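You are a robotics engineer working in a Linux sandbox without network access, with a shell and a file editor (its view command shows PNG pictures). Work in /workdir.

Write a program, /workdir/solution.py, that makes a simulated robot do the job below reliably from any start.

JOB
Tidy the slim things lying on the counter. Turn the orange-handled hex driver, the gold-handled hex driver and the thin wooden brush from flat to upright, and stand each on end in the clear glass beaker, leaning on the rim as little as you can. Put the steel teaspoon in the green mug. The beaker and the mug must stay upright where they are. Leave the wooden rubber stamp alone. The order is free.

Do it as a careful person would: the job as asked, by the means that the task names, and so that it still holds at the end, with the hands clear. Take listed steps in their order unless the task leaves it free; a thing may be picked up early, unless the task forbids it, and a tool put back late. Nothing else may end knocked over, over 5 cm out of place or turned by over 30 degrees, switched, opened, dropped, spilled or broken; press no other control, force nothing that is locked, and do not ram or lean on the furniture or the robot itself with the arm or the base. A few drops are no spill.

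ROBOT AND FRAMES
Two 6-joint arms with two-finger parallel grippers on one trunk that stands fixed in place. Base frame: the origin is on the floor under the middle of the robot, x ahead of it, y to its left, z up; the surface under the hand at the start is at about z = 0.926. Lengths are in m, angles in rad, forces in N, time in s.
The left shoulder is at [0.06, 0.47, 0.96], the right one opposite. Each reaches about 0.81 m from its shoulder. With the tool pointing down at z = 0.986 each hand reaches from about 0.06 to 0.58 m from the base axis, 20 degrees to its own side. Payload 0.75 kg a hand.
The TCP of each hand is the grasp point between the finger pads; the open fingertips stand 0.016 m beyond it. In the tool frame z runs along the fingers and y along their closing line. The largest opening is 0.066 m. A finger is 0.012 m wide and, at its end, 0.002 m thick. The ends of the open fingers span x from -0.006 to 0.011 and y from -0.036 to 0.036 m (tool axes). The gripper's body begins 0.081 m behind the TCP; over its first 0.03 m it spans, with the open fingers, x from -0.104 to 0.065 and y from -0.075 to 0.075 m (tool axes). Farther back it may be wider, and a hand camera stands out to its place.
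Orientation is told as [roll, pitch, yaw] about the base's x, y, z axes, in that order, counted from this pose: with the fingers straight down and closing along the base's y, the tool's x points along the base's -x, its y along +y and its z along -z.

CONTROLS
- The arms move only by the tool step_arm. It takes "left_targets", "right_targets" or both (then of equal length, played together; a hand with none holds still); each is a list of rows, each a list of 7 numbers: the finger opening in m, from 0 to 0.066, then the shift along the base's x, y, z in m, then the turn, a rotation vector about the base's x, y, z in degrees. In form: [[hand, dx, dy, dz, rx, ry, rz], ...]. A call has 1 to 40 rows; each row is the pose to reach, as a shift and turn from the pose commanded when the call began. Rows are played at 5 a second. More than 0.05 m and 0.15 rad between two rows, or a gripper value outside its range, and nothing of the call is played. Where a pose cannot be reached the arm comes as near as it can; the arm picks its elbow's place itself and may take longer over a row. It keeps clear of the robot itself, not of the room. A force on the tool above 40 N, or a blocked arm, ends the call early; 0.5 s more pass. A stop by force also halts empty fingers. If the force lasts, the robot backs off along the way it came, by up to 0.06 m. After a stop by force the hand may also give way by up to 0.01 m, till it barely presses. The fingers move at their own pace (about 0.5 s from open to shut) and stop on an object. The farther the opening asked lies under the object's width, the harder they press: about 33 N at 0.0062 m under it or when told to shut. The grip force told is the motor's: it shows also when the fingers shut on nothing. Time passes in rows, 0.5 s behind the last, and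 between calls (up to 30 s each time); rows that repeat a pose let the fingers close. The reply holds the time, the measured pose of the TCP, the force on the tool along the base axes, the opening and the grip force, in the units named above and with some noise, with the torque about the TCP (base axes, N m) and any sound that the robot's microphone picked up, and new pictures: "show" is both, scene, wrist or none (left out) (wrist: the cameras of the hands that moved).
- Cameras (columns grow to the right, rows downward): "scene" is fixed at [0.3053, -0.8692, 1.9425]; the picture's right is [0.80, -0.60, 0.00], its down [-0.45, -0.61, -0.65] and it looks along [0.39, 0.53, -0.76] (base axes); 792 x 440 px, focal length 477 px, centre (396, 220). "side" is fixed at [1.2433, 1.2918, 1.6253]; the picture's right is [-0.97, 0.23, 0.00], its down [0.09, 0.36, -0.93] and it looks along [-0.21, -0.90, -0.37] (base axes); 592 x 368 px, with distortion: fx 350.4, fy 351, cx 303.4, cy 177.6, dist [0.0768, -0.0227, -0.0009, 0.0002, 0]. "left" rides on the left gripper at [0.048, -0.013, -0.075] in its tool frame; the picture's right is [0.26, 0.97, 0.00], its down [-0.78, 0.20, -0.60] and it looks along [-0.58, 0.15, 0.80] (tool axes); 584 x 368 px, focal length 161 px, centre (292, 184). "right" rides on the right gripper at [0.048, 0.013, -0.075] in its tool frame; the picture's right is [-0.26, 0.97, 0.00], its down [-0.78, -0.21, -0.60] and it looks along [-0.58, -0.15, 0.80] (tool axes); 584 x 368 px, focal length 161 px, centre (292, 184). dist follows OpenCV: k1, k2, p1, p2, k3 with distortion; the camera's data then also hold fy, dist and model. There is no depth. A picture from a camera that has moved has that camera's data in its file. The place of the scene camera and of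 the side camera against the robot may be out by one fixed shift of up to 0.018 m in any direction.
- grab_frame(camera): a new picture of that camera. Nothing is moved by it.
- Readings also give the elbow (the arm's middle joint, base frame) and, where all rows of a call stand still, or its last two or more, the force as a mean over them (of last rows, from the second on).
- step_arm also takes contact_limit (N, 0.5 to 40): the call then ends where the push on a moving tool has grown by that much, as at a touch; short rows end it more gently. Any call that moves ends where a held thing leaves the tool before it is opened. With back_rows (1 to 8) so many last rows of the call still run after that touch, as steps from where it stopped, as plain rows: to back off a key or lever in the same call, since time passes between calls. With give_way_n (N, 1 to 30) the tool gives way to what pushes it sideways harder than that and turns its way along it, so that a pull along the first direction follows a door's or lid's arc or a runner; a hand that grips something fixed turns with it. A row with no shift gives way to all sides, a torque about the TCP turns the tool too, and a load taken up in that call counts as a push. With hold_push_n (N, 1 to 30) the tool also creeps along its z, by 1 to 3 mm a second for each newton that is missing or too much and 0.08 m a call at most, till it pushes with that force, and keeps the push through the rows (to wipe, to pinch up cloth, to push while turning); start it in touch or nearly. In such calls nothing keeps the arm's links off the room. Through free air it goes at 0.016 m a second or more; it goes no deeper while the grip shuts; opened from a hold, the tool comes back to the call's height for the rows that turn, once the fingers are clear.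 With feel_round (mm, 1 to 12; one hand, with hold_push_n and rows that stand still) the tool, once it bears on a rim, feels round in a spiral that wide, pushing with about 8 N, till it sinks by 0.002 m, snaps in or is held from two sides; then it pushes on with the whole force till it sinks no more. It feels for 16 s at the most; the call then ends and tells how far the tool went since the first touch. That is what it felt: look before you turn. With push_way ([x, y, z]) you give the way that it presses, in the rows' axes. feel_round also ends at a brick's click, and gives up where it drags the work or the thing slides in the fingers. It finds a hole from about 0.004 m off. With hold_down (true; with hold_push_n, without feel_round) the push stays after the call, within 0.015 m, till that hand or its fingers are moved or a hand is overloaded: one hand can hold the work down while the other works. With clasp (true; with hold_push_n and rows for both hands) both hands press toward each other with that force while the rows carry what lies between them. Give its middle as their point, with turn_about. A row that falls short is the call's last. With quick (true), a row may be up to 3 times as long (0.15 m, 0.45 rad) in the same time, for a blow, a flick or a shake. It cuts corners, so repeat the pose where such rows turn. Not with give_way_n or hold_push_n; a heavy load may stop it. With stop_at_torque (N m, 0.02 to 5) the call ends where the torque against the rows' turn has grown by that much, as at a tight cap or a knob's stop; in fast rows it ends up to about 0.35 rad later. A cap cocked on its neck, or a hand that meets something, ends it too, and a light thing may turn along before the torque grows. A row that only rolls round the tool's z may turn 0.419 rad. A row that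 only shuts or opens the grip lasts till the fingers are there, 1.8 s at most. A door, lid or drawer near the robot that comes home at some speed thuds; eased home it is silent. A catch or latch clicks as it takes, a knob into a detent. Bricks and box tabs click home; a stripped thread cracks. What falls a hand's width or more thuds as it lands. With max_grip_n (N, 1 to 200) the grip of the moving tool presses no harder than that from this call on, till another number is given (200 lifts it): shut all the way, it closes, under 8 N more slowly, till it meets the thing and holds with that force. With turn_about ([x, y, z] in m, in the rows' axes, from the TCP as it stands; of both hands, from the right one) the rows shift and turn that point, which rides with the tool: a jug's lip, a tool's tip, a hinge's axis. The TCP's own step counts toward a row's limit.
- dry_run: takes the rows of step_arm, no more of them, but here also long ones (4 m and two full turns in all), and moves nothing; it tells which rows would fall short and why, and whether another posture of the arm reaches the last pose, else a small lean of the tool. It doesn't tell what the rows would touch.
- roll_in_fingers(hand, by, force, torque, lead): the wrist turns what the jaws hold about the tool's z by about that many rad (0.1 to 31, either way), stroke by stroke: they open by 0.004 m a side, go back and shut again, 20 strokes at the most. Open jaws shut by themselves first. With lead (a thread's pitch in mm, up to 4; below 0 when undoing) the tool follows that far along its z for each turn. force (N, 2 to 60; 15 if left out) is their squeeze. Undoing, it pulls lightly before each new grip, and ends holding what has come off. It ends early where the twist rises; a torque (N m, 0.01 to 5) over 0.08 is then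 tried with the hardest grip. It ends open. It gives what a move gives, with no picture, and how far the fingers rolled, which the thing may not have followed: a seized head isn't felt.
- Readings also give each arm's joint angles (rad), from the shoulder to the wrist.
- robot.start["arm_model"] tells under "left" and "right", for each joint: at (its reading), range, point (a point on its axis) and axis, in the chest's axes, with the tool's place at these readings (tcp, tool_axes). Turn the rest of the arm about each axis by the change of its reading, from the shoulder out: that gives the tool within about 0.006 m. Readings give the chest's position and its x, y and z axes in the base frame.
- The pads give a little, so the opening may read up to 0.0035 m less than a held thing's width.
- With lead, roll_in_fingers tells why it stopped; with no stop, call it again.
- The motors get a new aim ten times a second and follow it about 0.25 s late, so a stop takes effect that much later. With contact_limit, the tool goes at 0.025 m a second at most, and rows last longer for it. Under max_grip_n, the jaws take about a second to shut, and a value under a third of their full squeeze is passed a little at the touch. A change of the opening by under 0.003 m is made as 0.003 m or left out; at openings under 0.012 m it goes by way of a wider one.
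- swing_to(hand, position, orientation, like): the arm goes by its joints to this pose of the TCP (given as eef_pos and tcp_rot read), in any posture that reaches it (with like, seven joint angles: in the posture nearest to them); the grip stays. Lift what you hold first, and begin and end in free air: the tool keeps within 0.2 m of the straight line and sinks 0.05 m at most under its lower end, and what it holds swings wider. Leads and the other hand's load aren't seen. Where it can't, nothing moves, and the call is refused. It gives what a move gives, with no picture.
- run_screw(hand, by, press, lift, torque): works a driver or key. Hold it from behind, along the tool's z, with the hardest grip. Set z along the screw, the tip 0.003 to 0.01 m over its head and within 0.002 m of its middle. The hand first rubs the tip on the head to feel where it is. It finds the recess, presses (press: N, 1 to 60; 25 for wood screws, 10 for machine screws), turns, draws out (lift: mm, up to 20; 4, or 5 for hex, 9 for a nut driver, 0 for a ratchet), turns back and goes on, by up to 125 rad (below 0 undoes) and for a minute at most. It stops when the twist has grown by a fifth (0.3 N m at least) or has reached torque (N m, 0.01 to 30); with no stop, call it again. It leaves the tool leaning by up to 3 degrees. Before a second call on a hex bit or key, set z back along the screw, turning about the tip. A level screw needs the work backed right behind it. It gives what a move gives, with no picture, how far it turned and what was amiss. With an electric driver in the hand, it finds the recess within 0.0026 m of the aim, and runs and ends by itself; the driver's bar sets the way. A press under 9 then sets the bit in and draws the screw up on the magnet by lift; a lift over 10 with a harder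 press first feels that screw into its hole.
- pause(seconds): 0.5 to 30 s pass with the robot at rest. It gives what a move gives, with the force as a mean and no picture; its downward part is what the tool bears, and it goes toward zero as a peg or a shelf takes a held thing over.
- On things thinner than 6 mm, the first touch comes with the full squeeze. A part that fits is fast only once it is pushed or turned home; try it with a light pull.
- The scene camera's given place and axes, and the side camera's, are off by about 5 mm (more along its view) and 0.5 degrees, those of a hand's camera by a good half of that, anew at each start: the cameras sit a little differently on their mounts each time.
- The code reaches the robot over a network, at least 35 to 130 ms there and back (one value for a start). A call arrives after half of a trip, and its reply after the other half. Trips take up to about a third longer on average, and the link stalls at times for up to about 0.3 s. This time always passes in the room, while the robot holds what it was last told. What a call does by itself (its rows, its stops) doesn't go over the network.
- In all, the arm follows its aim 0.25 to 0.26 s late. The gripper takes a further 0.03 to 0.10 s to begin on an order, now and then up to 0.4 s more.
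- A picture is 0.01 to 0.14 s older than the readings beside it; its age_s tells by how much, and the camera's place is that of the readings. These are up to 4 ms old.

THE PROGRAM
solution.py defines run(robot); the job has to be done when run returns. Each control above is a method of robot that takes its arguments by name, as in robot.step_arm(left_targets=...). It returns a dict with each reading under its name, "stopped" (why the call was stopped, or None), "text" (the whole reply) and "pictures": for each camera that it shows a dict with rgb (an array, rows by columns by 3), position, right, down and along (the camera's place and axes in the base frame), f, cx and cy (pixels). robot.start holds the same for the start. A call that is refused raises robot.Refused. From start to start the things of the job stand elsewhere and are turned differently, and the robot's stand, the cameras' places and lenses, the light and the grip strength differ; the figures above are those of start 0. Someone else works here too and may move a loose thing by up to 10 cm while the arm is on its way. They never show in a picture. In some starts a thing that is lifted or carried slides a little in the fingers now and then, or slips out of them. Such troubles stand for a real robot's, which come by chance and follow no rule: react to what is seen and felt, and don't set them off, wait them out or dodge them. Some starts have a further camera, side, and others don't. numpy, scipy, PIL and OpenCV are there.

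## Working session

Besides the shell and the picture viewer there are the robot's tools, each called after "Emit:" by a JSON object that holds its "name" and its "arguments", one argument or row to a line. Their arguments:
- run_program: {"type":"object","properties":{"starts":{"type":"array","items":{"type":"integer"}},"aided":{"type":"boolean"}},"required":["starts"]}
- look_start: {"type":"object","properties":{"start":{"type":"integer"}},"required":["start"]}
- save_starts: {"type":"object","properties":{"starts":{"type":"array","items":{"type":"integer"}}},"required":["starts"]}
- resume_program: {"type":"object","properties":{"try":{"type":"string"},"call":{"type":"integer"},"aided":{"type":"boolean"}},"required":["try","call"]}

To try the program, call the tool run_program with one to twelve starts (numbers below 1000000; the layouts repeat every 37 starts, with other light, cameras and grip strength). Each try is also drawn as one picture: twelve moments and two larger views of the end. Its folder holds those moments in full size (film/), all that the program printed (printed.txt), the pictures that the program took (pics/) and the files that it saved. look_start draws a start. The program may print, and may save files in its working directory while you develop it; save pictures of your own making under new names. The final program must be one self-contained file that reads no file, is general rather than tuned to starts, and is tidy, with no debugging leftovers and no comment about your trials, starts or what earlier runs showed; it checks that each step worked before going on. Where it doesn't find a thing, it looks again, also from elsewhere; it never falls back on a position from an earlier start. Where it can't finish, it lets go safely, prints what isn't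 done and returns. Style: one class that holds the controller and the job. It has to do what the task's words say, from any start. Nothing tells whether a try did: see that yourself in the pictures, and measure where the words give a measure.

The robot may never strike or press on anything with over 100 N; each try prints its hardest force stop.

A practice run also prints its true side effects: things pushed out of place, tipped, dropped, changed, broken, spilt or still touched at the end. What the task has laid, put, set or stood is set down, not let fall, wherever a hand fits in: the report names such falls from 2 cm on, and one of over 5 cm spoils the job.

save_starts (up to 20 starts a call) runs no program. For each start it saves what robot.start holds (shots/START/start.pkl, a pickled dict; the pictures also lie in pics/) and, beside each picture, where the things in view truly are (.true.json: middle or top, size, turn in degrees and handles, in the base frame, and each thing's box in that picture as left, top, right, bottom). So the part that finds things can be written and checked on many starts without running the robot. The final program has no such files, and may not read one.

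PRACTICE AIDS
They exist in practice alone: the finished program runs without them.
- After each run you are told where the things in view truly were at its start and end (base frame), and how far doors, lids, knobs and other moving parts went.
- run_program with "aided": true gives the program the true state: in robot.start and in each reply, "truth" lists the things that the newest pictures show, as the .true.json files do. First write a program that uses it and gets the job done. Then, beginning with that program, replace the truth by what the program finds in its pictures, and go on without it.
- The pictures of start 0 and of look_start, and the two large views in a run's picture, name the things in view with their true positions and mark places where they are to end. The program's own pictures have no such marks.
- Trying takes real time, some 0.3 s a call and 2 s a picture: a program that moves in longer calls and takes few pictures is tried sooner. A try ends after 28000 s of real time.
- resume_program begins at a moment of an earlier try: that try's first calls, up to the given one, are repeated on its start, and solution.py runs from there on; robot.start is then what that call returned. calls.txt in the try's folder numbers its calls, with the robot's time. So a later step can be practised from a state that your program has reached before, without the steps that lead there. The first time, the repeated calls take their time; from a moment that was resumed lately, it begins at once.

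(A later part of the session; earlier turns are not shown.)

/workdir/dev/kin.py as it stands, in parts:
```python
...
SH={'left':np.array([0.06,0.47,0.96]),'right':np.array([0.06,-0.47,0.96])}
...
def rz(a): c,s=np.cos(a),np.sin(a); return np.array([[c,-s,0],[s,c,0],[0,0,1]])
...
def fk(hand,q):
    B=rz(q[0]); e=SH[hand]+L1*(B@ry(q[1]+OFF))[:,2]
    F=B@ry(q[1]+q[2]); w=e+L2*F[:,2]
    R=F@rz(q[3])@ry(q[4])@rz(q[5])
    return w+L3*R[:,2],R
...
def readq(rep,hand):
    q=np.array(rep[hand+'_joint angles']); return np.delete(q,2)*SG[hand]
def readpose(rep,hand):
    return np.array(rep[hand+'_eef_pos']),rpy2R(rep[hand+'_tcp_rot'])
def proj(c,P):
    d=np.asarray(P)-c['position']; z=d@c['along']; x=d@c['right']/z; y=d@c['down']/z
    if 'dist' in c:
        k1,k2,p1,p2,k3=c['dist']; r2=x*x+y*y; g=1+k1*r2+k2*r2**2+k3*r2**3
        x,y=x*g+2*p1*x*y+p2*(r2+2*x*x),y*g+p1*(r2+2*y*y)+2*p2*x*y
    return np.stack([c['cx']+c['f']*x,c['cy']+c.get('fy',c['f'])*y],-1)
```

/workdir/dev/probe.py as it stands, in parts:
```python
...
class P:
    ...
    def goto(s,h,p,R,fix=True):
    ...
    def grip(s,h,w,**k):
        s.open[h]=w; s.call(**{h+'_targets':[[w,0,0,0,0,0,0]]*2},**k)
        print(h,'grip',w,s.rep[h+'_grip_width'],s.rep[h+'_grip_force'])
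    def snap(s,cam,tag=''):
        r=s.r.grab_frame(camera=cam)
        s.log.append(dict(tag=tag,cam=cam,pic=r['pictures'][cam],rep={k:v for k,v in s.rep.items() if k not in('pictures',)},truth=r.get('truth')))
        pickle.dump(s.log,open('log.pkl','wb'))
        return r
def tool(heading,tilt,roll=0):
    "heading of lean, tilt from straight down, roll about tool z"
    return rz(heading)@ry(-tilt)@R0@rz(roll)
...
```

```bash
cd /workdir; cut -c1-170 runs/004_start0/printed.txt | head -24; cat > dev/mont.py <<'E'
import sys,cv2,glob,numpy as np,os
def mont(files,out,cols=3,scale=1.0,gamma=0.75):
    ims=[]
    for f in files:
        im=cv2.imread(f); im=(255*(im/255.)**gamma).astype(np.uint8)
        im=cv2.resize(im,(int(584*scale),int(368*scale)),interpolation=cv2.INTER_CUBIC)
        cv2.putText(im,os.path.basename(f)[:-4],(4,14),0,0.5,(0,255,255),1); ims.append(im)
    while len(ims)%cols: ims.append(np.zeros_like(ims[0]))
    cv2.imwrite(out,np.vstack([np.hstack(ims[i:i+cols]) for i in range(0,len(ims),cols)]))
if __name__=='__main__':
    mont(sys.argv[3:],sys.argv[1],int(sys.argv[2]))
E
ls runs/004_start0/pics/*.png | tr '\n' ' '; python3 dev/mont.py dev/a.png 3 $(ls runs/004_start0/pics/*.png | grep -v 000_ | head -9);  python3 dev/mont.py dev/b.png 3 $(ls runs/004_start0/pics/*.png | grep -v 000_ | tail -12)
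```

```text
left goto [0.45 0.3  1.2 ] err ([-3.9, 3.5, -4.2], [0.2, 0.7, 0.5]) -> ([2.6, -1.7, 0.5], [-0.1, -0.3, -0.2]) q [-0.412  0.033  1.114 -0.     1.553  0.003] want [-0.41  0
left goto [0.5 0.2 1.2] err ([2.0, 0.9, 6.4], [-0.2, -0.4, -0.0]) -> ([2.5, -2.9, -7.6], [0.2, 0.3, -0.1]) q [-0.552  0.108  1.183 -0.002  1.072  0.002] want [-0.55  0.1 
left goto [0.5 0.2 1.2] err ([-3.2, 0.9, -0.5], [0.8, 2.0, 0.2]) -> ([2.2, -1.7, -2.1], [0.5, 0.2, -0.2]) q [-0.553  0.11   1.161  0.003  1.093  2.971] want [-0.55  0.1  
left goto [0.5  0.25 1.15] err ([2.7, -2.7, -5.9], [0.6, 0.9, -0.2]) -> ([-0.7, 0.6, -1.1], [-0.9, -0.0, 0.4]) q [-0.463 -0.173  1.911 -0.003  0.175  2.957] want [-0.46 -
left grip 0.0 0.0 25.2
left grip 0.066 0.0659 0.1
left goto [0.4  0.35 1.15] err ([-5.5, 1.2, 10.9], [1.7, 2.5, -0.2]) -> ([4.8, -1.1, -3.0], [0.2, 1.2, 0.3]) q [-0.337 -0.164  1.499 -0.002  1.48  -0.003] want [-0.34 -0.
right goto [ 0.45 -0.3   1.2 ] err ([-4.0, -1.8, -2.9], [-0.3, 0.6, -0.2]) -> ([0.6, 1.5, -0.1], [-0.0, -0.2, 0.0]) q [ 0.415  0.028  1.122 -0.003  1.553  0.003] want [ 0
right goto [ 0.5 -0.2  1.2] err ([2.9, -1.9, 2.7], [0.2, -0.2, -0.2]) -> ([2.3, 2.2, -2.8], [-0.1, -0.2, 0.2]) q [ 0.553  0.105  1.175 -0.002  1.077 -0.003] want [ 0.55  
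right goto [ 0.5 -0.2  1.2] err ([-3.1, 0.2, -0.2], [-1.6, 1.1, 0.1]) -> ([2.4, 2.0, -3.8], [0.1, 0.4, -0.2]) q [ 5.520e-01  1.080e-01  1.169e+00 -2.000e-03  1.084e+00  2
right goto [ 0.5  -0.25  1.15] err ([2.3, 2.4, -8.4], [-0.4, 1.4, 0.3]) -> ([0.2, -1.8, 0.1], [0.1, -0.3, -0.2]) q [ 4.610e-01 -1.730e-01  1.904e+00 -2.000e-03  1.820e-01
right grip 0.0 0.0 26.1
right grip 0.066 0.0659 0.0
right goto [ 0.4  -0.35  1.15] err ([-5.1, -1.4, 11.5], [-0.5, 2.8, -0.4]) -> ([4.3, 0.0, -4.9], [-0.6, 1.4, 0.1]) q [ 0.335 -0.166  1.506  0.002  1.48  -0.007] want [ 0.
left goto [0.559 0.346 1.024] err ([-6.0, 1.8, 3.6], [-0.5, -0.9, -0.3]) -> ([0.9, 1.0, -0.3], [0.2, 0.1, 0.1]) q [-0.243  0.604  0.796  0.003  1.742 -0.   ] want [-0.24 
left goto [0.559 0.346 0.969] err ([2.1, 0.6, -18.4], [0.7, 2.1, 0.1]) -> ([1.0, -0.8, -0.5], [0.0, 0.0, 0.0]) q [-0.244  0.586  1.014 -0.     1.543 -0.002] want [-0.24  
left goto [0.559 0.346 0.969] err ([-2.8, -2.3, 11.2], [-2.5, 1.2, 0.0]) -> ([1.8, 2.2, 2.8], [-0.2, -0.4, -0.1]) q [-0.237  0.579  1.012 -0.002  1.543  1.054] want [-0.2
left goto [0.509 0.346 1.094] err ([5.2, -3.0, -6.6], [1.7, 1.5, 0.4]) -> ([5.2, -3.0, -6.6], [1.7, 1.5, 0.4]) q [-0.29   0.117  1.388  0.044  1.237 -0.054] want [-0.28  
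left goto [0.569 0.173 1.024] err ([-6.3, 5.0, 9.2], [-0.7, -1.3, 0.5]) -> ([0.1, -0.9, -0.6], [0.2, -0.0, -0.2]) q [-0.531  0.632  0.789  0.003  1.374  0.002] want [-0.5
left goto [0.569 0.173 0.969] err ([0.7, -3.1, -15.6], [0.5, 1.3, -0.3]) -> ([-0.2, -0.8, -4.4], [0.3, 0.1, -0.1]) q [-0.531  0.62   1.009  0.003  1.169 -0.   ] want [-0.
left goto [0.569 0.173 0.969] err ([-2.0, 1.3, 10.7], [-1.6, 1.9, -0.5]) -> ([2.2, 1.9, 1.2], [-0.2, 0.1, -0.2]) q [-0.522  0.618  0.993 -0.005  1.182  1.058] want [-0.53
left goto [0.519 0.173 1.094] err ([4.6, -3.2, -13.3], [3.1, 1.1, 0.6]) -> ([4.6, -3.2, -13.3], [3.1, 1.1, 0.6]) q [-0.597  0.443  0.927  0.065  1.382 -0.07 ] want [-0.58
right goto [ 0.488 -0.171  1.021] err ([-4.9, -4.8, 4.5], [0.6, 0.1, -0.4]) -> ([0.2, 2.3, -0.4], [0.3, -0.3, 0.3]) q [ 0.613  0.466  1.052  0.002  1.442 -0.353] want [ 0
right goto [ 0.488 -0.201  0.966] err ([1.4, 5.4, -10.1], [-0.6, 1.2, 0.4]) -> ([-0.2, -1.5, -6.8], [-0.4, 0.6, -0.1]) q [ 0.559  0.422  1.326  0.     1.232 -0.351] want 
runs/004_start0/pics/000_left.png runs/004_start0/pics/000_right.png runs/004_start0/pics/000_scene.png runs/004_start0/pics/000_side.png runs/004_start0/pics/003_left.png runs/004_start0/pics/007_left.png runs/004_start0/pics/011_left.png runs/004_start0/pics/014_left.png runs/004_start0/pics/016_left.png runs/004_start0/pics/024_right.png runs/004_start0/pics/028_right.png runs/004_start0/pics/032_right.png runs/004_start0/pics/035_right.png runs/004_start0/pics/037_right.png runs/004_start0/pics/045_left.png runs/004_start0/pics/049_left.png runs/004_start0/pics/052_left.png runs/004_start0/pics/057_left.png runs/004_start0/pics/060_left.png runs/004_start0/pics/064_left.png runs/004_start0/pics/069_right.png runs/004_start0/pics/072_right.png runs/004_start0/pics/075_right.png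 runs/004_start0/pics/080_right.png runs/004_start0/pics/083_right.png runs/004_start0/pics/087_right.png 
```

View /workdir/dev/a.png

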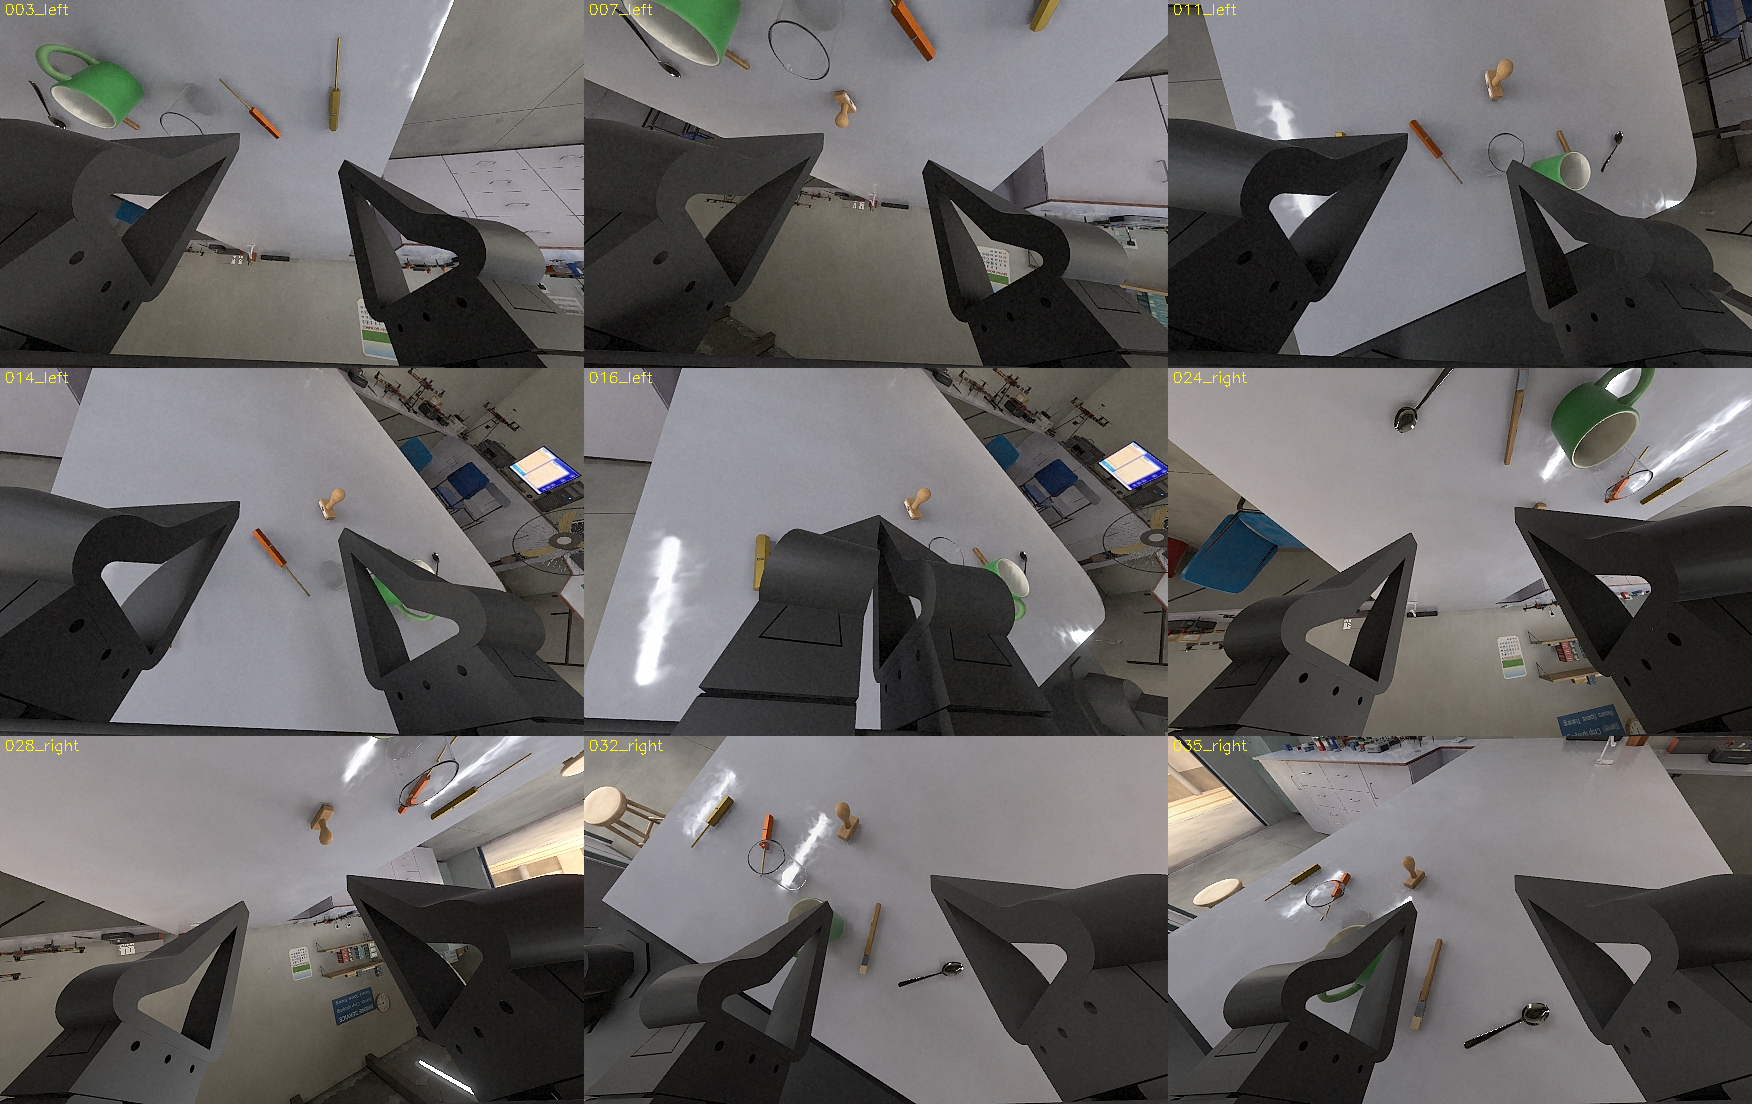

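View /workdir/dev/b.png

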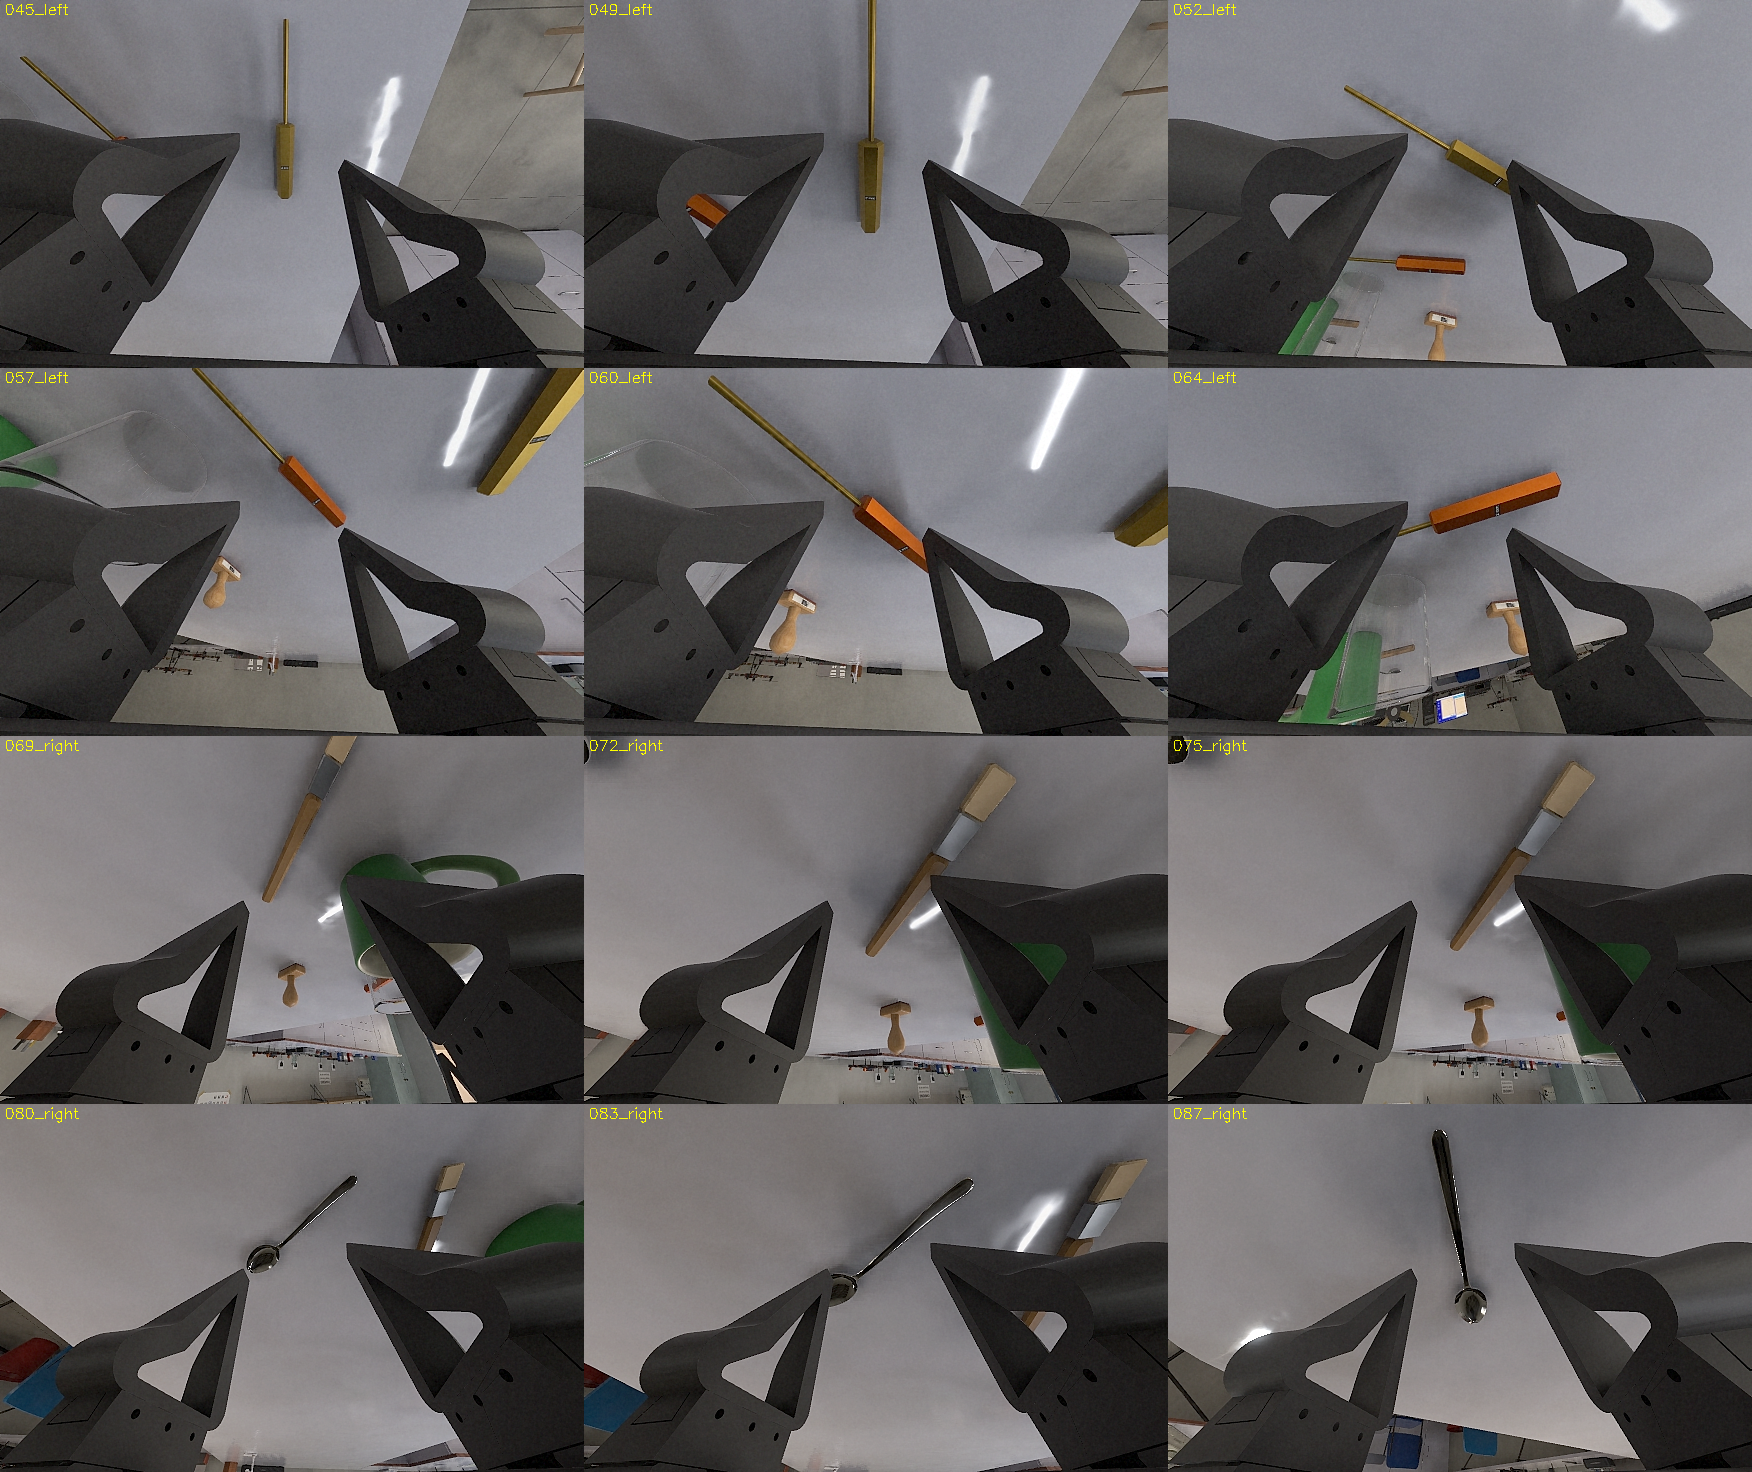

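```bash
cd /workdir; cat > dev/ov.py <<'E'
import sys; sys.path.insert(0,'dev')
from kin import *
import pickle,cv2
log=pickle.load(open('runs/004_start0/log.pkl','rb'))
T={}
for l in log:
    for t in l['truth']: T[(t['name'],round(t['centre'][1],1))]=t
def draw(im,c,S):
    for t in T.values():
        C=np.array(t['centre']); yaw=np.radians(t['yaw']); sz=t['size']
        if t['name'] in('lab beaker','mug'):
            if t['name']=='mug': C=C-rz(yaw)@[0.019,0,0]; r=0.039
            else: C=C-rz(yaw)@[0.002,0,0]; r=0.0355
            a=np.linspace(0,2*np.pi,40)
            for z in (0.926,1.021):
                P=np.stack([C[0]+r*np.cos(a),C[1]+r*np.sin(a),z+0*a],1)
                if ((P-c['position'])@c['along']).min()>0.02: cv2.polylines(im,[np.int32((proj(c,P))*S)],True,(255,0,0),1)
        elif 'phone' not in t['name']:
            ax=rz(yaw)[:,int(np.argmax(sz))]; P=np.array([C-ax*max(sz)/2,C,C+ax*max(sz)/2])
            if ((P-c['position'])@c['along']).min()>0.02:
                u=np.int32(proj(c,P)*S); cv2.polylines(im,[u],False,(0,255,255),1); cv2.circle(im,tuple(map(int,u[2])),3,(0,255,255)); cv2.circle(im,tuple(map(int,u[1])),2,(255,0,255))
ims=[]
for i in [0,2,3,7,8,10,13,16,19]:
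    c=log[i]['pic']; im=(255*(c['rgb']/255.)**0.75).astype(np.uint8); draw(im,c,1); ims.append(im)
cv2.imwrite('dev/a.png',np.vstack([np.hstack(ims[i:i+3]) for i in (0,3,6)])[...,::-1])
cr=[]
for i,(x,y) in [(11,(290,170)),(15,(330,130)),(17,(380,90)),(21,(290,70)),(1,(215,60)),(21,(300,180))]:
    im=log[i]['pic']['rgb']; im=(255*(im/255.)**0.7).astype(np.uint8)
    y=max(y,65); cr.append(cv2.resize(im[y-65:y+65,x-75:x+75],None,fx=4,fy=4,interpolation=cv2.INTER_CUBIC))
cv2.imwrite('dev/b.png',np.vstack([np.hstack(cr[i:i+3]) for i in (0,3)])[...,::-1])
print([t for t in T.values() if 'stamp' in t['name']])
E
python3 dev/ov.py
```

```text
[{'name': 'rubber stamp', 'centre': [0.7, 0.005, 0.965], 'size': [0.062, 0.032, 0.078], 'yaw': -180.0, 'tilt': 0, 'foot_top_z': [0.926, 1.004], 'handles': [[0.7, 0.005, 0.987]]}]
```

View /workdir/dev/a.png

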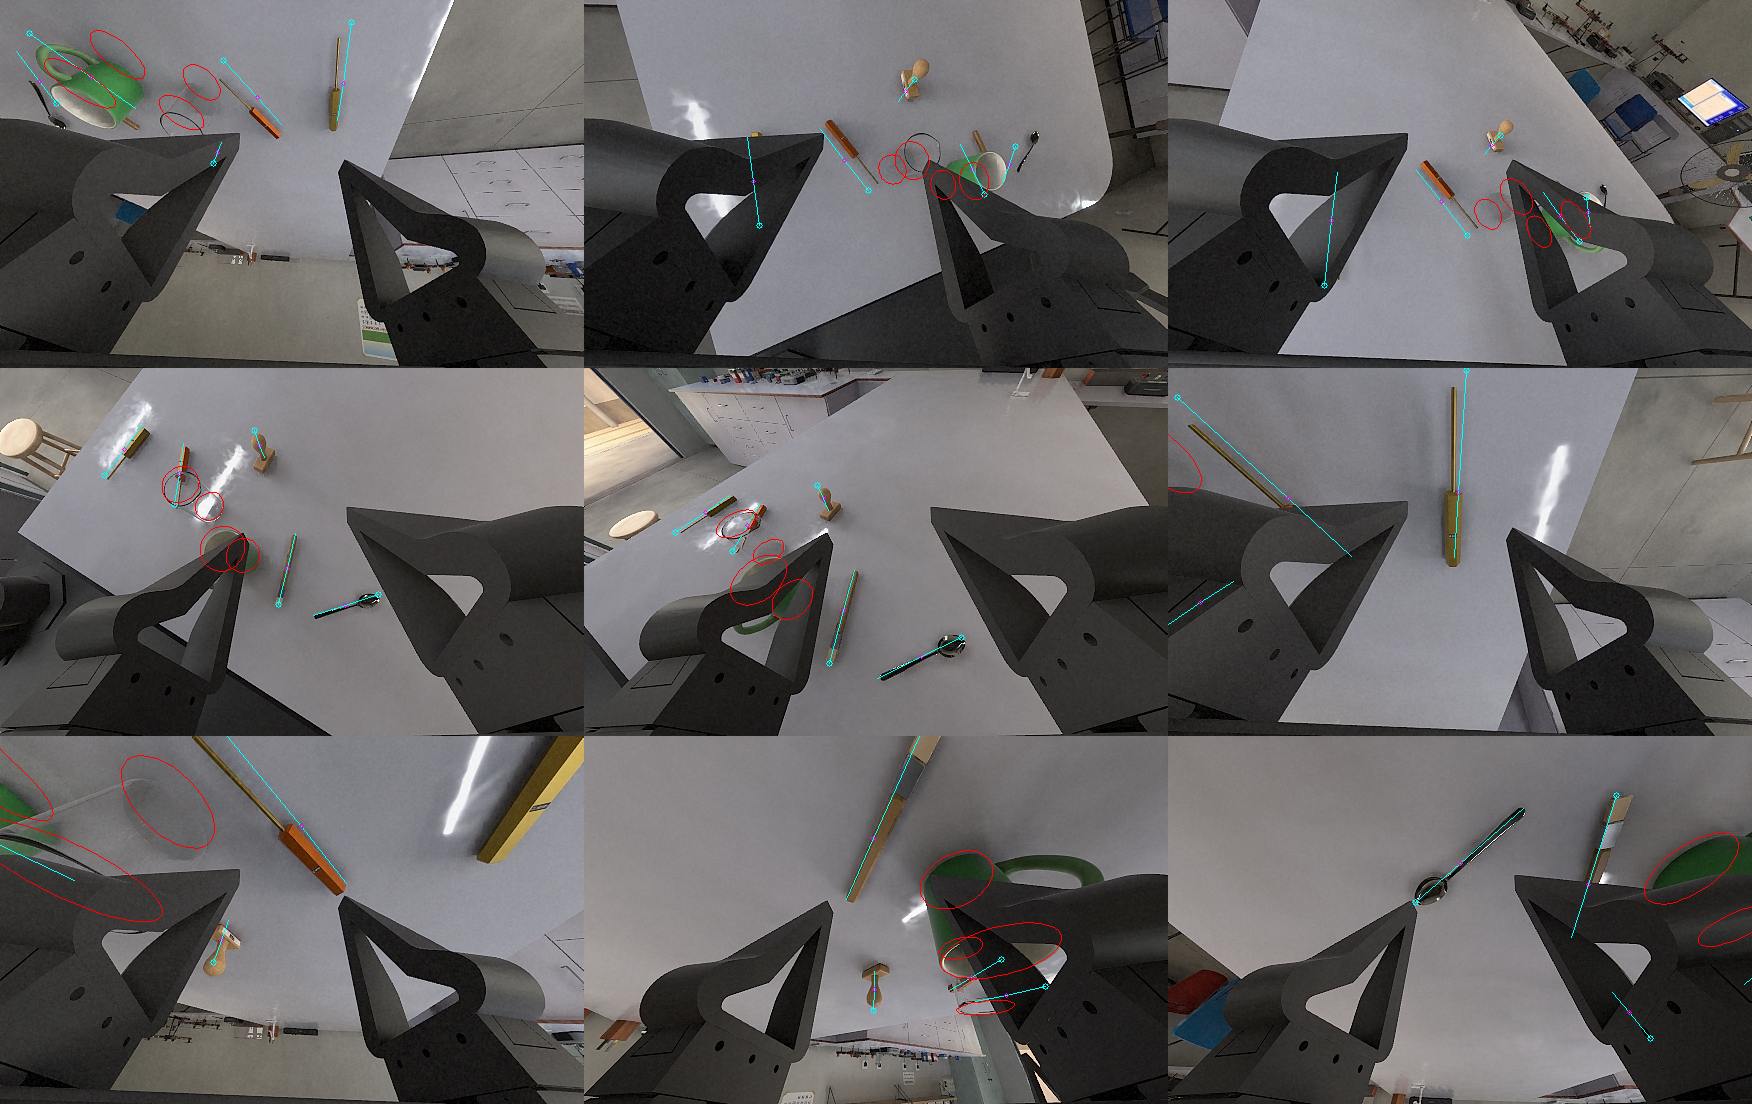

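View /workdir/dev/b.png

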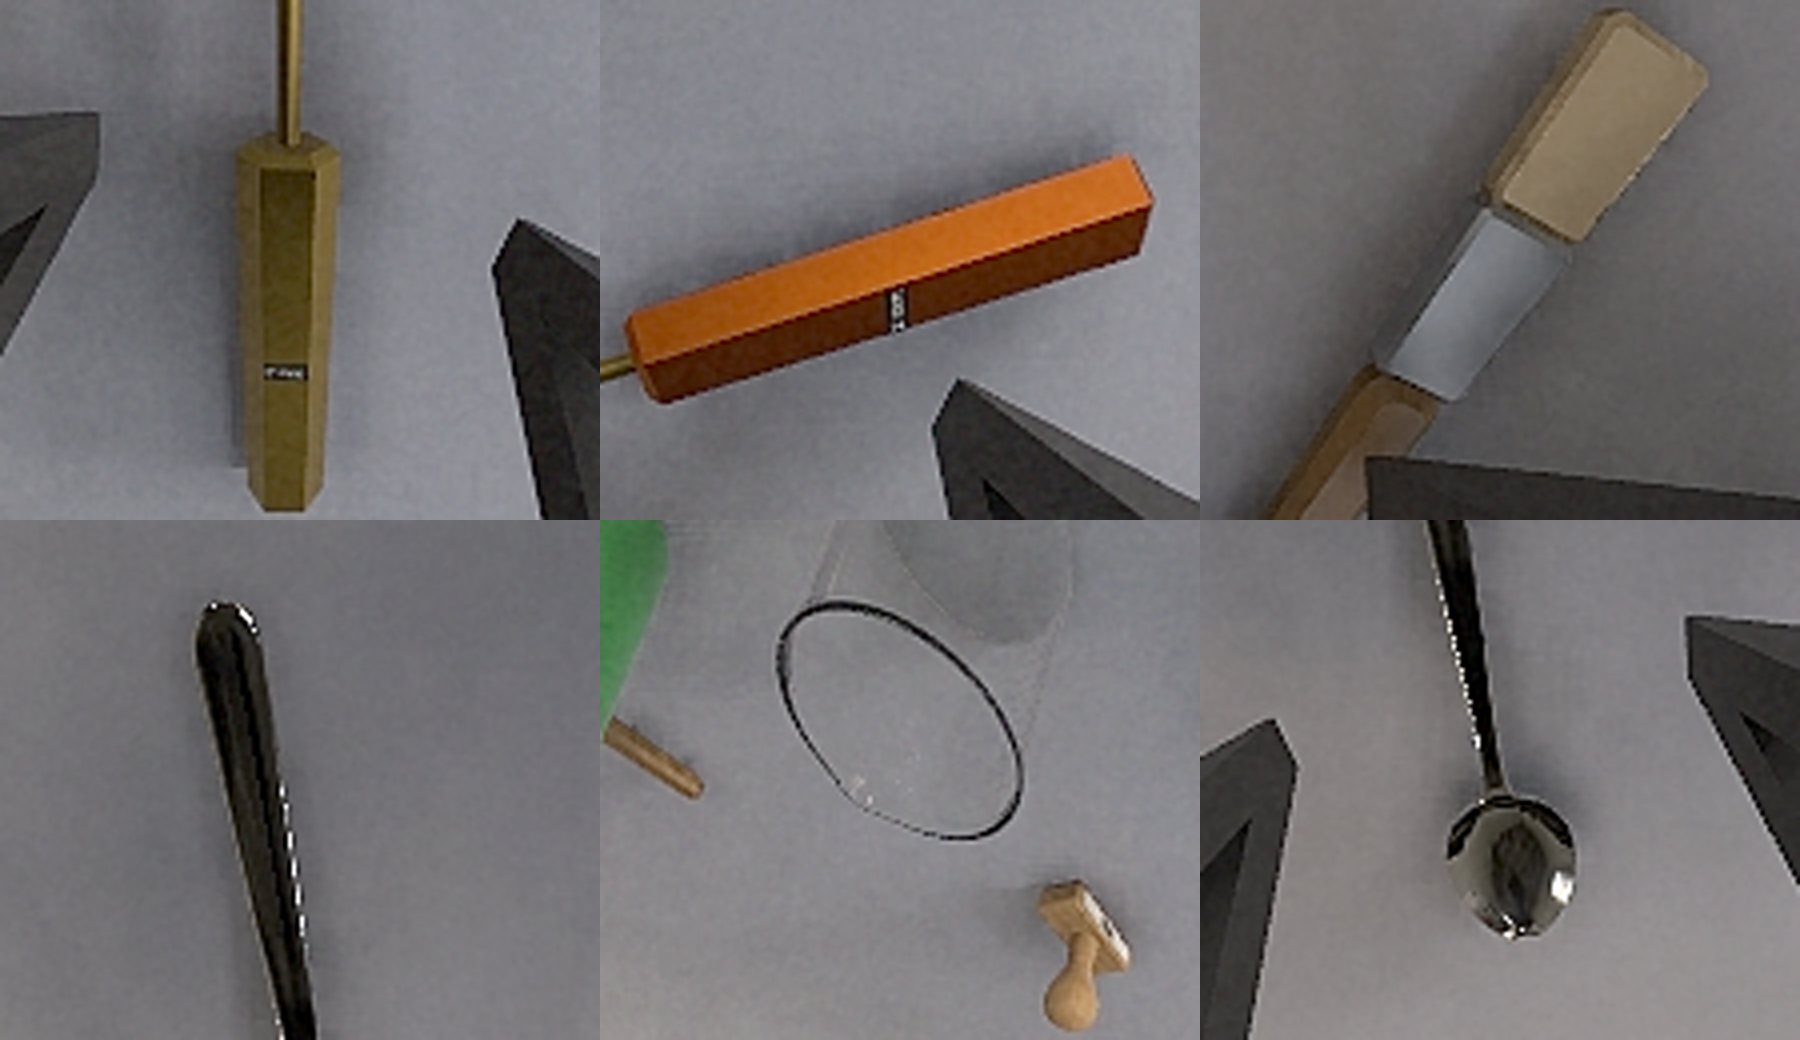

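```bash
cd /workdir; cat > solution.py <<'E'
import sys; sys.path.insert(0,'/workdir/dev')
from probe import *
def run(robot):
    s=P(robot); T=robot.start['truth']; D=np.radians
    g=lambda n:[np.array(t['centre']) for t in T if t['name']==n]
    bk=g('lab beaker')[0]
    rng=np.random.default_rng(1)
    for c in robot.start['pictures']: s.snap(c,'start')
    home={h:(np.array([0.3,SH[h][1],1.2]),tool(0,D(20))) for h in SH}
    for h in SH: s.goto(h,*home[h],fix=False)
    body=np.array([[0,0,0.016],[-0.11,0,-0.09],[0.065,0,-0.08],[0,0.075,-0.08],[0,-0.075,-0.08],[0,0,-0.23]])
    for h,sg in (('left',1),('right',-1)):
        n=0
        while n<26:
            q0=readq(s.rep,h)
            q=np.array([-sg*rng.uniform(0.2,0.95),rng.uniform(-0.6,0.9),rng.uniform(0.6,2.1),rng.uniform(-1.3,1.3)*(n%2),rng.uniform(0.3,2.0),rng.uniform(-2.9,2.9)])
            p,R=fk(h,q)
            if any((lambda a:(body@a[1].T+a[0])[:,2].min())(fk(h,q0+(q-q0)*t))<1.065 for t in np.linspace(0,1,20)): continue
            if p[2]>1.3 or p[0]<0.3: continue
            c=dict(s.r.start['pictures'][h]); p0,R_=readpose(s.r.start,h); M=R@R_.T
            c.update(position=p+M@(c['position']-p0),right=M@c['right'],down=M@c['down'],along=M@c['along'])
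            pts=np.array([t['centre'] for t in T if t['name'] not in('phone stand','rubber stamp')])
            u=proj(c,pts); ok=((pts-c['position'])@c['along']>0)&(u[:,0]>40)&(u[:,0]<544)&(u[:,1]>25)&(u[:,1]<125)
            if ok.sum()<4: continue
            s.goto(h,p,R,fix=False); s.snap(h,'cal'); n+=1
        s.goto(h,*home[h],fix=False)
    if abs(bk[0]-0.531)<0.002:
        s.goto('right',np.array([0.5,-0.2,1.25]),tool(0.6,D(50)),fix=False)
        pl=np.array([0.56,0.08,1.16])
        for roll in (0,45,90,135,165,-45,-90,-135):
            s.goto('left',pl,tool(-0.66,D(70),D(roll)),fix=False)
            if roll==0: s.goto('right',np.array([0.47,-0.02,1.33]),tool(1.2,D(50),0),fix=True)
            s.snap('right','grip%d'%roll)
            if roll in(0,90):
                for w in (0.04,0.016,0.0):
                    s.grip('left',w); s.snap('right','grip%d_%f'%(roll,w)); s.snap('left','own%f'%w)
                s.grip('left',0.066)
E
```

```text
(no output)
```

Emit:
{"name": "run_program", "arguments": {
  "starts": [0,10],
  "aided": true
}}

```text
start 0: the program ran to its end; ended at 239 s after 149 calls; force stops 0; side effects: none; picture: runs/005_start0/film.png
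truly, at the start (base frame, m): hex driver middle [0.569, 0.173, 0.934], turned 116.0 degrees; lab beaker middle [0.531, 0.065, 0.973], turned 107.0 degrees; phone stand middle [1.922, -0.459, 0.936], turned 171.0 degrees; hex driver middle [0.559, 0.346, 0.934], turned 87.0 degrees; lacquer brush middle [0.488, -0.171, 0.931], turned -165.0 degrees; teaspoon middle [0.476, -0.318, 0.933], turned -44.0 degrees; mug middle [0.447, -0.069, 0.973], turned 177.0 degrees
truly, at the end (base frame, m): hex driver middle [0.569, 0.173, 0.934], turned 116.0 degrees; lab beaker middle [0.531, 0.065, 0.973], turned 107.0 degrees; phone stand middle [1.922, -0.459, 0.936], turned 171.0 degrees; hex driver middle [0.559, 0.346, 0.934], turned 87.0 degrees; lacquer brush middle [0.488, -0.171, 0.931], turned -165.0 degrees; teaspoon middle [0.476, -0.318, 0.933], turned -44.0 degrees; mug middle [0.447, -0.069, 0.973], turned 177.0 degrees; rubber stamp middle [0.7, 0.005, 0.965], turned -180.0 degrees
05] want [ 0.2  -0.19  1.71  1.18  0.97 -2.53] F [-10.8, -1.8, -6.4]
right goto [ 0.3  -0.47  1.2 ] err ([7.5, -0.3, -2.3], [-0.9, 1.9, -0.1]) -> ([7.5, -0.3, -2.3], [-0.9, 1.9, -0.1]) q [ 0.016 -0.471  1.581 -0.021  1.716  0.007] want [ 0.   -0.51  1.61  0.    1.7   0.  ] F [3.0, -0.5, -7.1]
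right goto [ 0.5  -0.2   1.25] err ([-5.4, -3.1, 0.0], [0.3, 0.1, -0.8]) -> ([-5.4, -3.1, 0.0], [0.3, 0.1, -0.8]) q [ 0.534  0.082  1.063  0.049  1.124 -0.051] want [ 0.53  0.11  1.03  0.06  1.14 -0.07] F [-12.2, -8.2, -11.9]
left goto [0.56 0.08 1.16] err ([-1.8, 2.1, -10.7], [1.0, 0.6, 0.3]) -> ([-1.8, 2.1, -10.7], [1.0, 0.6, 0.3]) q [-0.665  0.298  1.297  0.03   0.344 -0.023] want [-0.66  0.3   1.27  0.01  0.35 -0.01] F [-14.7, 12.7, -5.6]
no ik right [ 0.47 -0.02  1.33]
left grip 0.04 0.04 0.1
left grip 0.016 0.0158 0.1
left grip 0.0 0.0 25.9
left grip 0.066 0.0659 0.0
left goto [0.56 0.08 1.16] err ([-1.9, -1.8, 0.9], [-0.1, 0.7, -1.2]) -> ([-1.9, -1.8, 0.9], [-0.1, 0.7, -1.2]) q [-0.66   0.304  1.258 -0.066  0.365  0.846] want [-0.66  0.3   1.27  0.01  0.35  0.78] F [-17.8, 11.2, -8.6]
left goto [0.56 0.08 1.16] err ([-0.1, -0.3, 2.5], [-0.5, 0.7, -0.8]) -> ([-0.1, -0.3, 2.5], [-0.5, 0.7, -0.8]) q [-0.656  0.305  1.257 -0.059  0.363  1.621] want [-0.66  0.3   1.27  0.01  0.35  1.56] F [-9.3, 8.2, -2.4]
left grip 0.04 0.04 0.0
left grip 0.016 0.0158 0.1
left grip 0.0 0.0 25.5
left grip 0.066 0.0659 0.0
left goto [0.56 0.08 1.16] err ([0.8, -0.5, 2.1], [-0.6, 0.6, -1.0]) -> ([0.8, -0.5, 2.1], [-0.6, 0.6, -1.0]) q [-0.654  0.307  1.255 -0.075  0.361  2.421] want [-0.66  0.3   1.27  0.01  0.35  2.35] F [2.3, -2.2, 4.9]
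left goto [0.56 0.08 1.16] err ([1.9, 1.2, -1.5], [0.1, 0.5, -0.1]) -> ([1.9, 1.2, -1.5], [0.1, 0.5, -0.1]) q [-0.658  0.307  1.262 -0.009  0.356  2.885] want [-0.66  0.3   1.27  0.01  0.35  2.87] F [7.0, -4.5, 6.5]
left goto [0.56 0.08 1.16] err ([-4.0, -2.4, -1.8], [2.0, 1.3, -1.1]) -> ([-4.0, -2.4, -1.8], [2.0, 1.3, -1.1]) q [-0.667  0.309  1.243 -0.017  0.41  -0.75 ] want [-0.66  0.3   1.27  0.01  0.35 -0.8 ] F [-9.1, 5.9, -1.8]
left goto [0.56 0.08 1.16] err ([1.6, 0.4, 1.4], [0.3, 0.4, 0.8]) -> ([1.6, 0.4, 1.4], [0.3, 0.4, 0.8]) q [-0.667  0.309  1.25   0.054  0.37  -1.627] want [-0.66  0.3   1.27  0.01  0.35 -1.58] F [1.5, -2.0, 4.6]
left goto [0.56 0.08 1.16] err ([2.1, 1.8, -2.8], [0.9, 0.4, 1.2]) -> ([2.1, 1.8, -2.8], [0.9, 0.4, 1.2]) q [-0.668  0.311  1.258  0.08   0.368 -2.433] want [-0.66  0.3   1.27  0.01  0.35 -2.37] F [7.9, -6.7, 7.5]

start 10: the program ran to its end; ended at 217 s after 112 calls; force stops 0; side effects: none; picture: runs/005_start10/film.png
truly, at the start (base frame, m): hex driver middle [0.58, 0.217, 0.934], turned 105.0 degrees; lab beaker middle [0.595, 0.103, 0.973], turned 40.0 degrees; phone stand middle [1.709, -0.335, 0.936], turned 23.0 degrees; hex driver middle [0.495, 0.352, 0.934], turned -26.0 degrees; lacquer brush middle [0.575, -0.125, 0.931], turned -81.0 degrees; teaspoon middle [0.523, -0.274, 0.933], turned -157.0 degrees; mug middle [0.438, 0.011, 0.973], turned 146.0 degrees
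truly, at the end (base frame, m): hex driver middle [0.58, 0.217, 0.934], turned 105.0 degrees; lab beaker middle [0.595, 0.103, 0.973], turned 40.0 degrees; phone stand middle [1.709, -0.335, 0.936], turned 23.0 degrees; hex driver middle [0.495, 0.352, 0.934], turned -26.0 degrees; lacquer brush middle [0.575, -0.125, 0.931], turned -81.0 degrees; teaspoon middle [0.523, -0.274, 0.933], turned -157.0 degrees; mug middle [0.438, 0.011, 0.973], turned 146.0 degrees
F [8.7, 5.3, 9.6]
right goto [ 0.363 -0.269  1.251] err ([-4.2, -1.7, 2.2], [-1.4, 1.2, 0.8]) -> ([-4.2, -1.7, 2.2], [-1.4, 1.2, 0.8]) q [ 0.588 -0.103  1.072 -0.002  1.742  0.457] want [ 0.59 -0.12  1.11 -0.    1.69  0.47] F [-10.6, -5.5, -17.0]
right goto [ 0.39  -0.099  1.127] err ([2.1, -0.6, 2.1], [0.3, 0.4, 0.2]) -> ([2.1, -0.6, 2.1], [0.3, 0.4, 0.2]) q [ 0.723 -0.105  1.831  0.766  0.436 -0.457] want [ 0.73 -0.11  1.84  0.75  0.42 -0.44] F [3.3, 0.2, 5.7]
right goto [ 0.341 -0.255  1.282] err ([6.7, 5.4, -11.7], [-1.3, 1.1, -0.0]) -> ([6.7, 5.4, -11.7], [-1.3, 1.1, -0.0]) q [ 0.658 -0.101  1.021 -0.007  1.73   0.716] want [ 0.65 -0.12  1.01  0.    1.74  0.72] F [1.4, -0.7, -9.8]
right goto [ 0.44  -0.145  1.26 ] err ([-7.4, -5.6, 9.4], [-2.1, 2.0, -1.0]) -> ([-7.4, -5.6, 9.4], [-2.1, 2.0, -1.0]) q [ 0.682  0.305  0.536  0.063  1.653 -2.819] want [ 0.67  0.24  0.71  0.09  1.5  -2.85] F [1.2, -0.3, 5.8]
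right goto [ 0.311 -0.139  1.208] err ([4.2, 4.6, -7.0], [-2.4, 1.3, 0.9]) -> ([4.2, 4.6, -7.0], [-2.4, 1.3, 0.9]) q [ 0.916 -0.257  1.593  0.014  0.967  0.965] want [ 0.92 -0.3   1.63  0.    0.92  0.99] F [9.4, 10.4, 9.2]
right goto [ 0.366 -0.077  1.23 ] err ([-4.5, -5.2, 5.2], [-1.8, 2.1, -0.1]) -> ([-4.5, -5.2, 5.2], [-1.8, 2.1, -0.1]) q [ 0.867  0.115  0.988  0.106  1.328 -1.984] want [ 0.87  0.09  1.06  0.1   1.23 -2.  ] F [-11.6, -13.8, -16.6]
right goto [ 0.349 -0.179  1.289] err ([6.3, 8.6, -3.6], [-0.3, 1.2, 1.0]) -> ([6.3, 8.6, -3.6], [-0.3, 1.2, 1.0]) q [ 0.782 -0.087  1.072  0.024  1.396 -2.784] want [ 0.79 -0.13  1.12 -0.    1.38 -2.77] F [9.9, 10.7, 14.1]
right goto [ 0.345 -0.229  1.107] err ([-1.9, -3.0, 2.8], [-0.9, -0.3, 0.1]) -> ([-1.9, -3.0, 2.8], [-0.9, -0.3, 0.1]) q [ 0.941 -0.354  1.957 -0.565  0.972 -2.213] want [ 0.93 -0.35  1.96 -0.56  0.96 -2.21] F [8.6, 10.4, 6.0]
right goto [ 0.351 -0.233  1.234] err ([-5.3, -3.0, 1.7], [-1.4, 1.6, 0.0]) -> ([-5.3, -3.0, 1.7], [-1.4, 1.6, 0.0]) q [ 0.688 -0.311  1.459 -0.003  1.281  0.417] want [ 0.68 -0.32  1.49 -0.    1.22  0.42] F [-8.5, -5.3, -13.3]
right goto [ 0.375 -0.144  1.116] err ([-2.1, -1.6, 3.8], [-0.5, 0.8, 0.3]) -> ([-2.1, -1.6, 3.8], [-0.5, 0.8, 0.3]) q [ 0.445 -0.031  1.752  1.082  1.108 -1.843] want [ 0.45 -0.03  1.77  1.1   1.09 -1.87] F [0.9, 0.0, 6.9]
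right goto [ 0.3  -0.47  1.2 ] err ([5.7, 1.1, -6.7], [-0.5, 1.0, 0.3]) -> ([5.7, 1.1, -6.7], [-0.5, 1.0, 0.3]) q [ 0.012 -0.494  1.618 -0.01   1.686  0.002] want [ 0.   -0.51  1.61  0.    1.7   0.  ] F [2.6, 1.0, -8.2]
```

```bash
cd /workdir; cat > dev/g.py <<'E'
import sys; sys.path.insert(0,'dev')
from kin import *
import pickle,cv2
log=pickle.load(open('runs/005_start0/log.pkl','rb'))
ims=[]
for i,l in enumerate(log):
    if l['tag'].startswith('grip'):
        c=l['pic']; p,R=readpose(l['rep'],'left'); u=proj(c,p-0.06*R[:,2])
        im=(255*(c['rgb']/255.)**0.55).astype(np.uint8)
        im=cv2.copyMakeBorder(im,100,100,100,100,0)
        x,y=int(u[0])+100,int(u[1])+100
        im=cv2.resize(im[y-60:y+60,x-80:x+80],None,fx=3,fy=3,interpolation=cv2.INTER_CUBIC); cv2.putText(im,f"{i} {l['tag'][:12]}",(4,16),0,0.6,(255,255,0),1); ims.append(im)
while len(ims)%4: ims.append(0*ims[0])
cv2.imwrite('dev/a.png',np.vstack([np.hstack(ims[i:i+4]) for i in range(0,len(ims),4)])[...,::-1])
E
python3 dev/g.py
```

```text
(no output)
```

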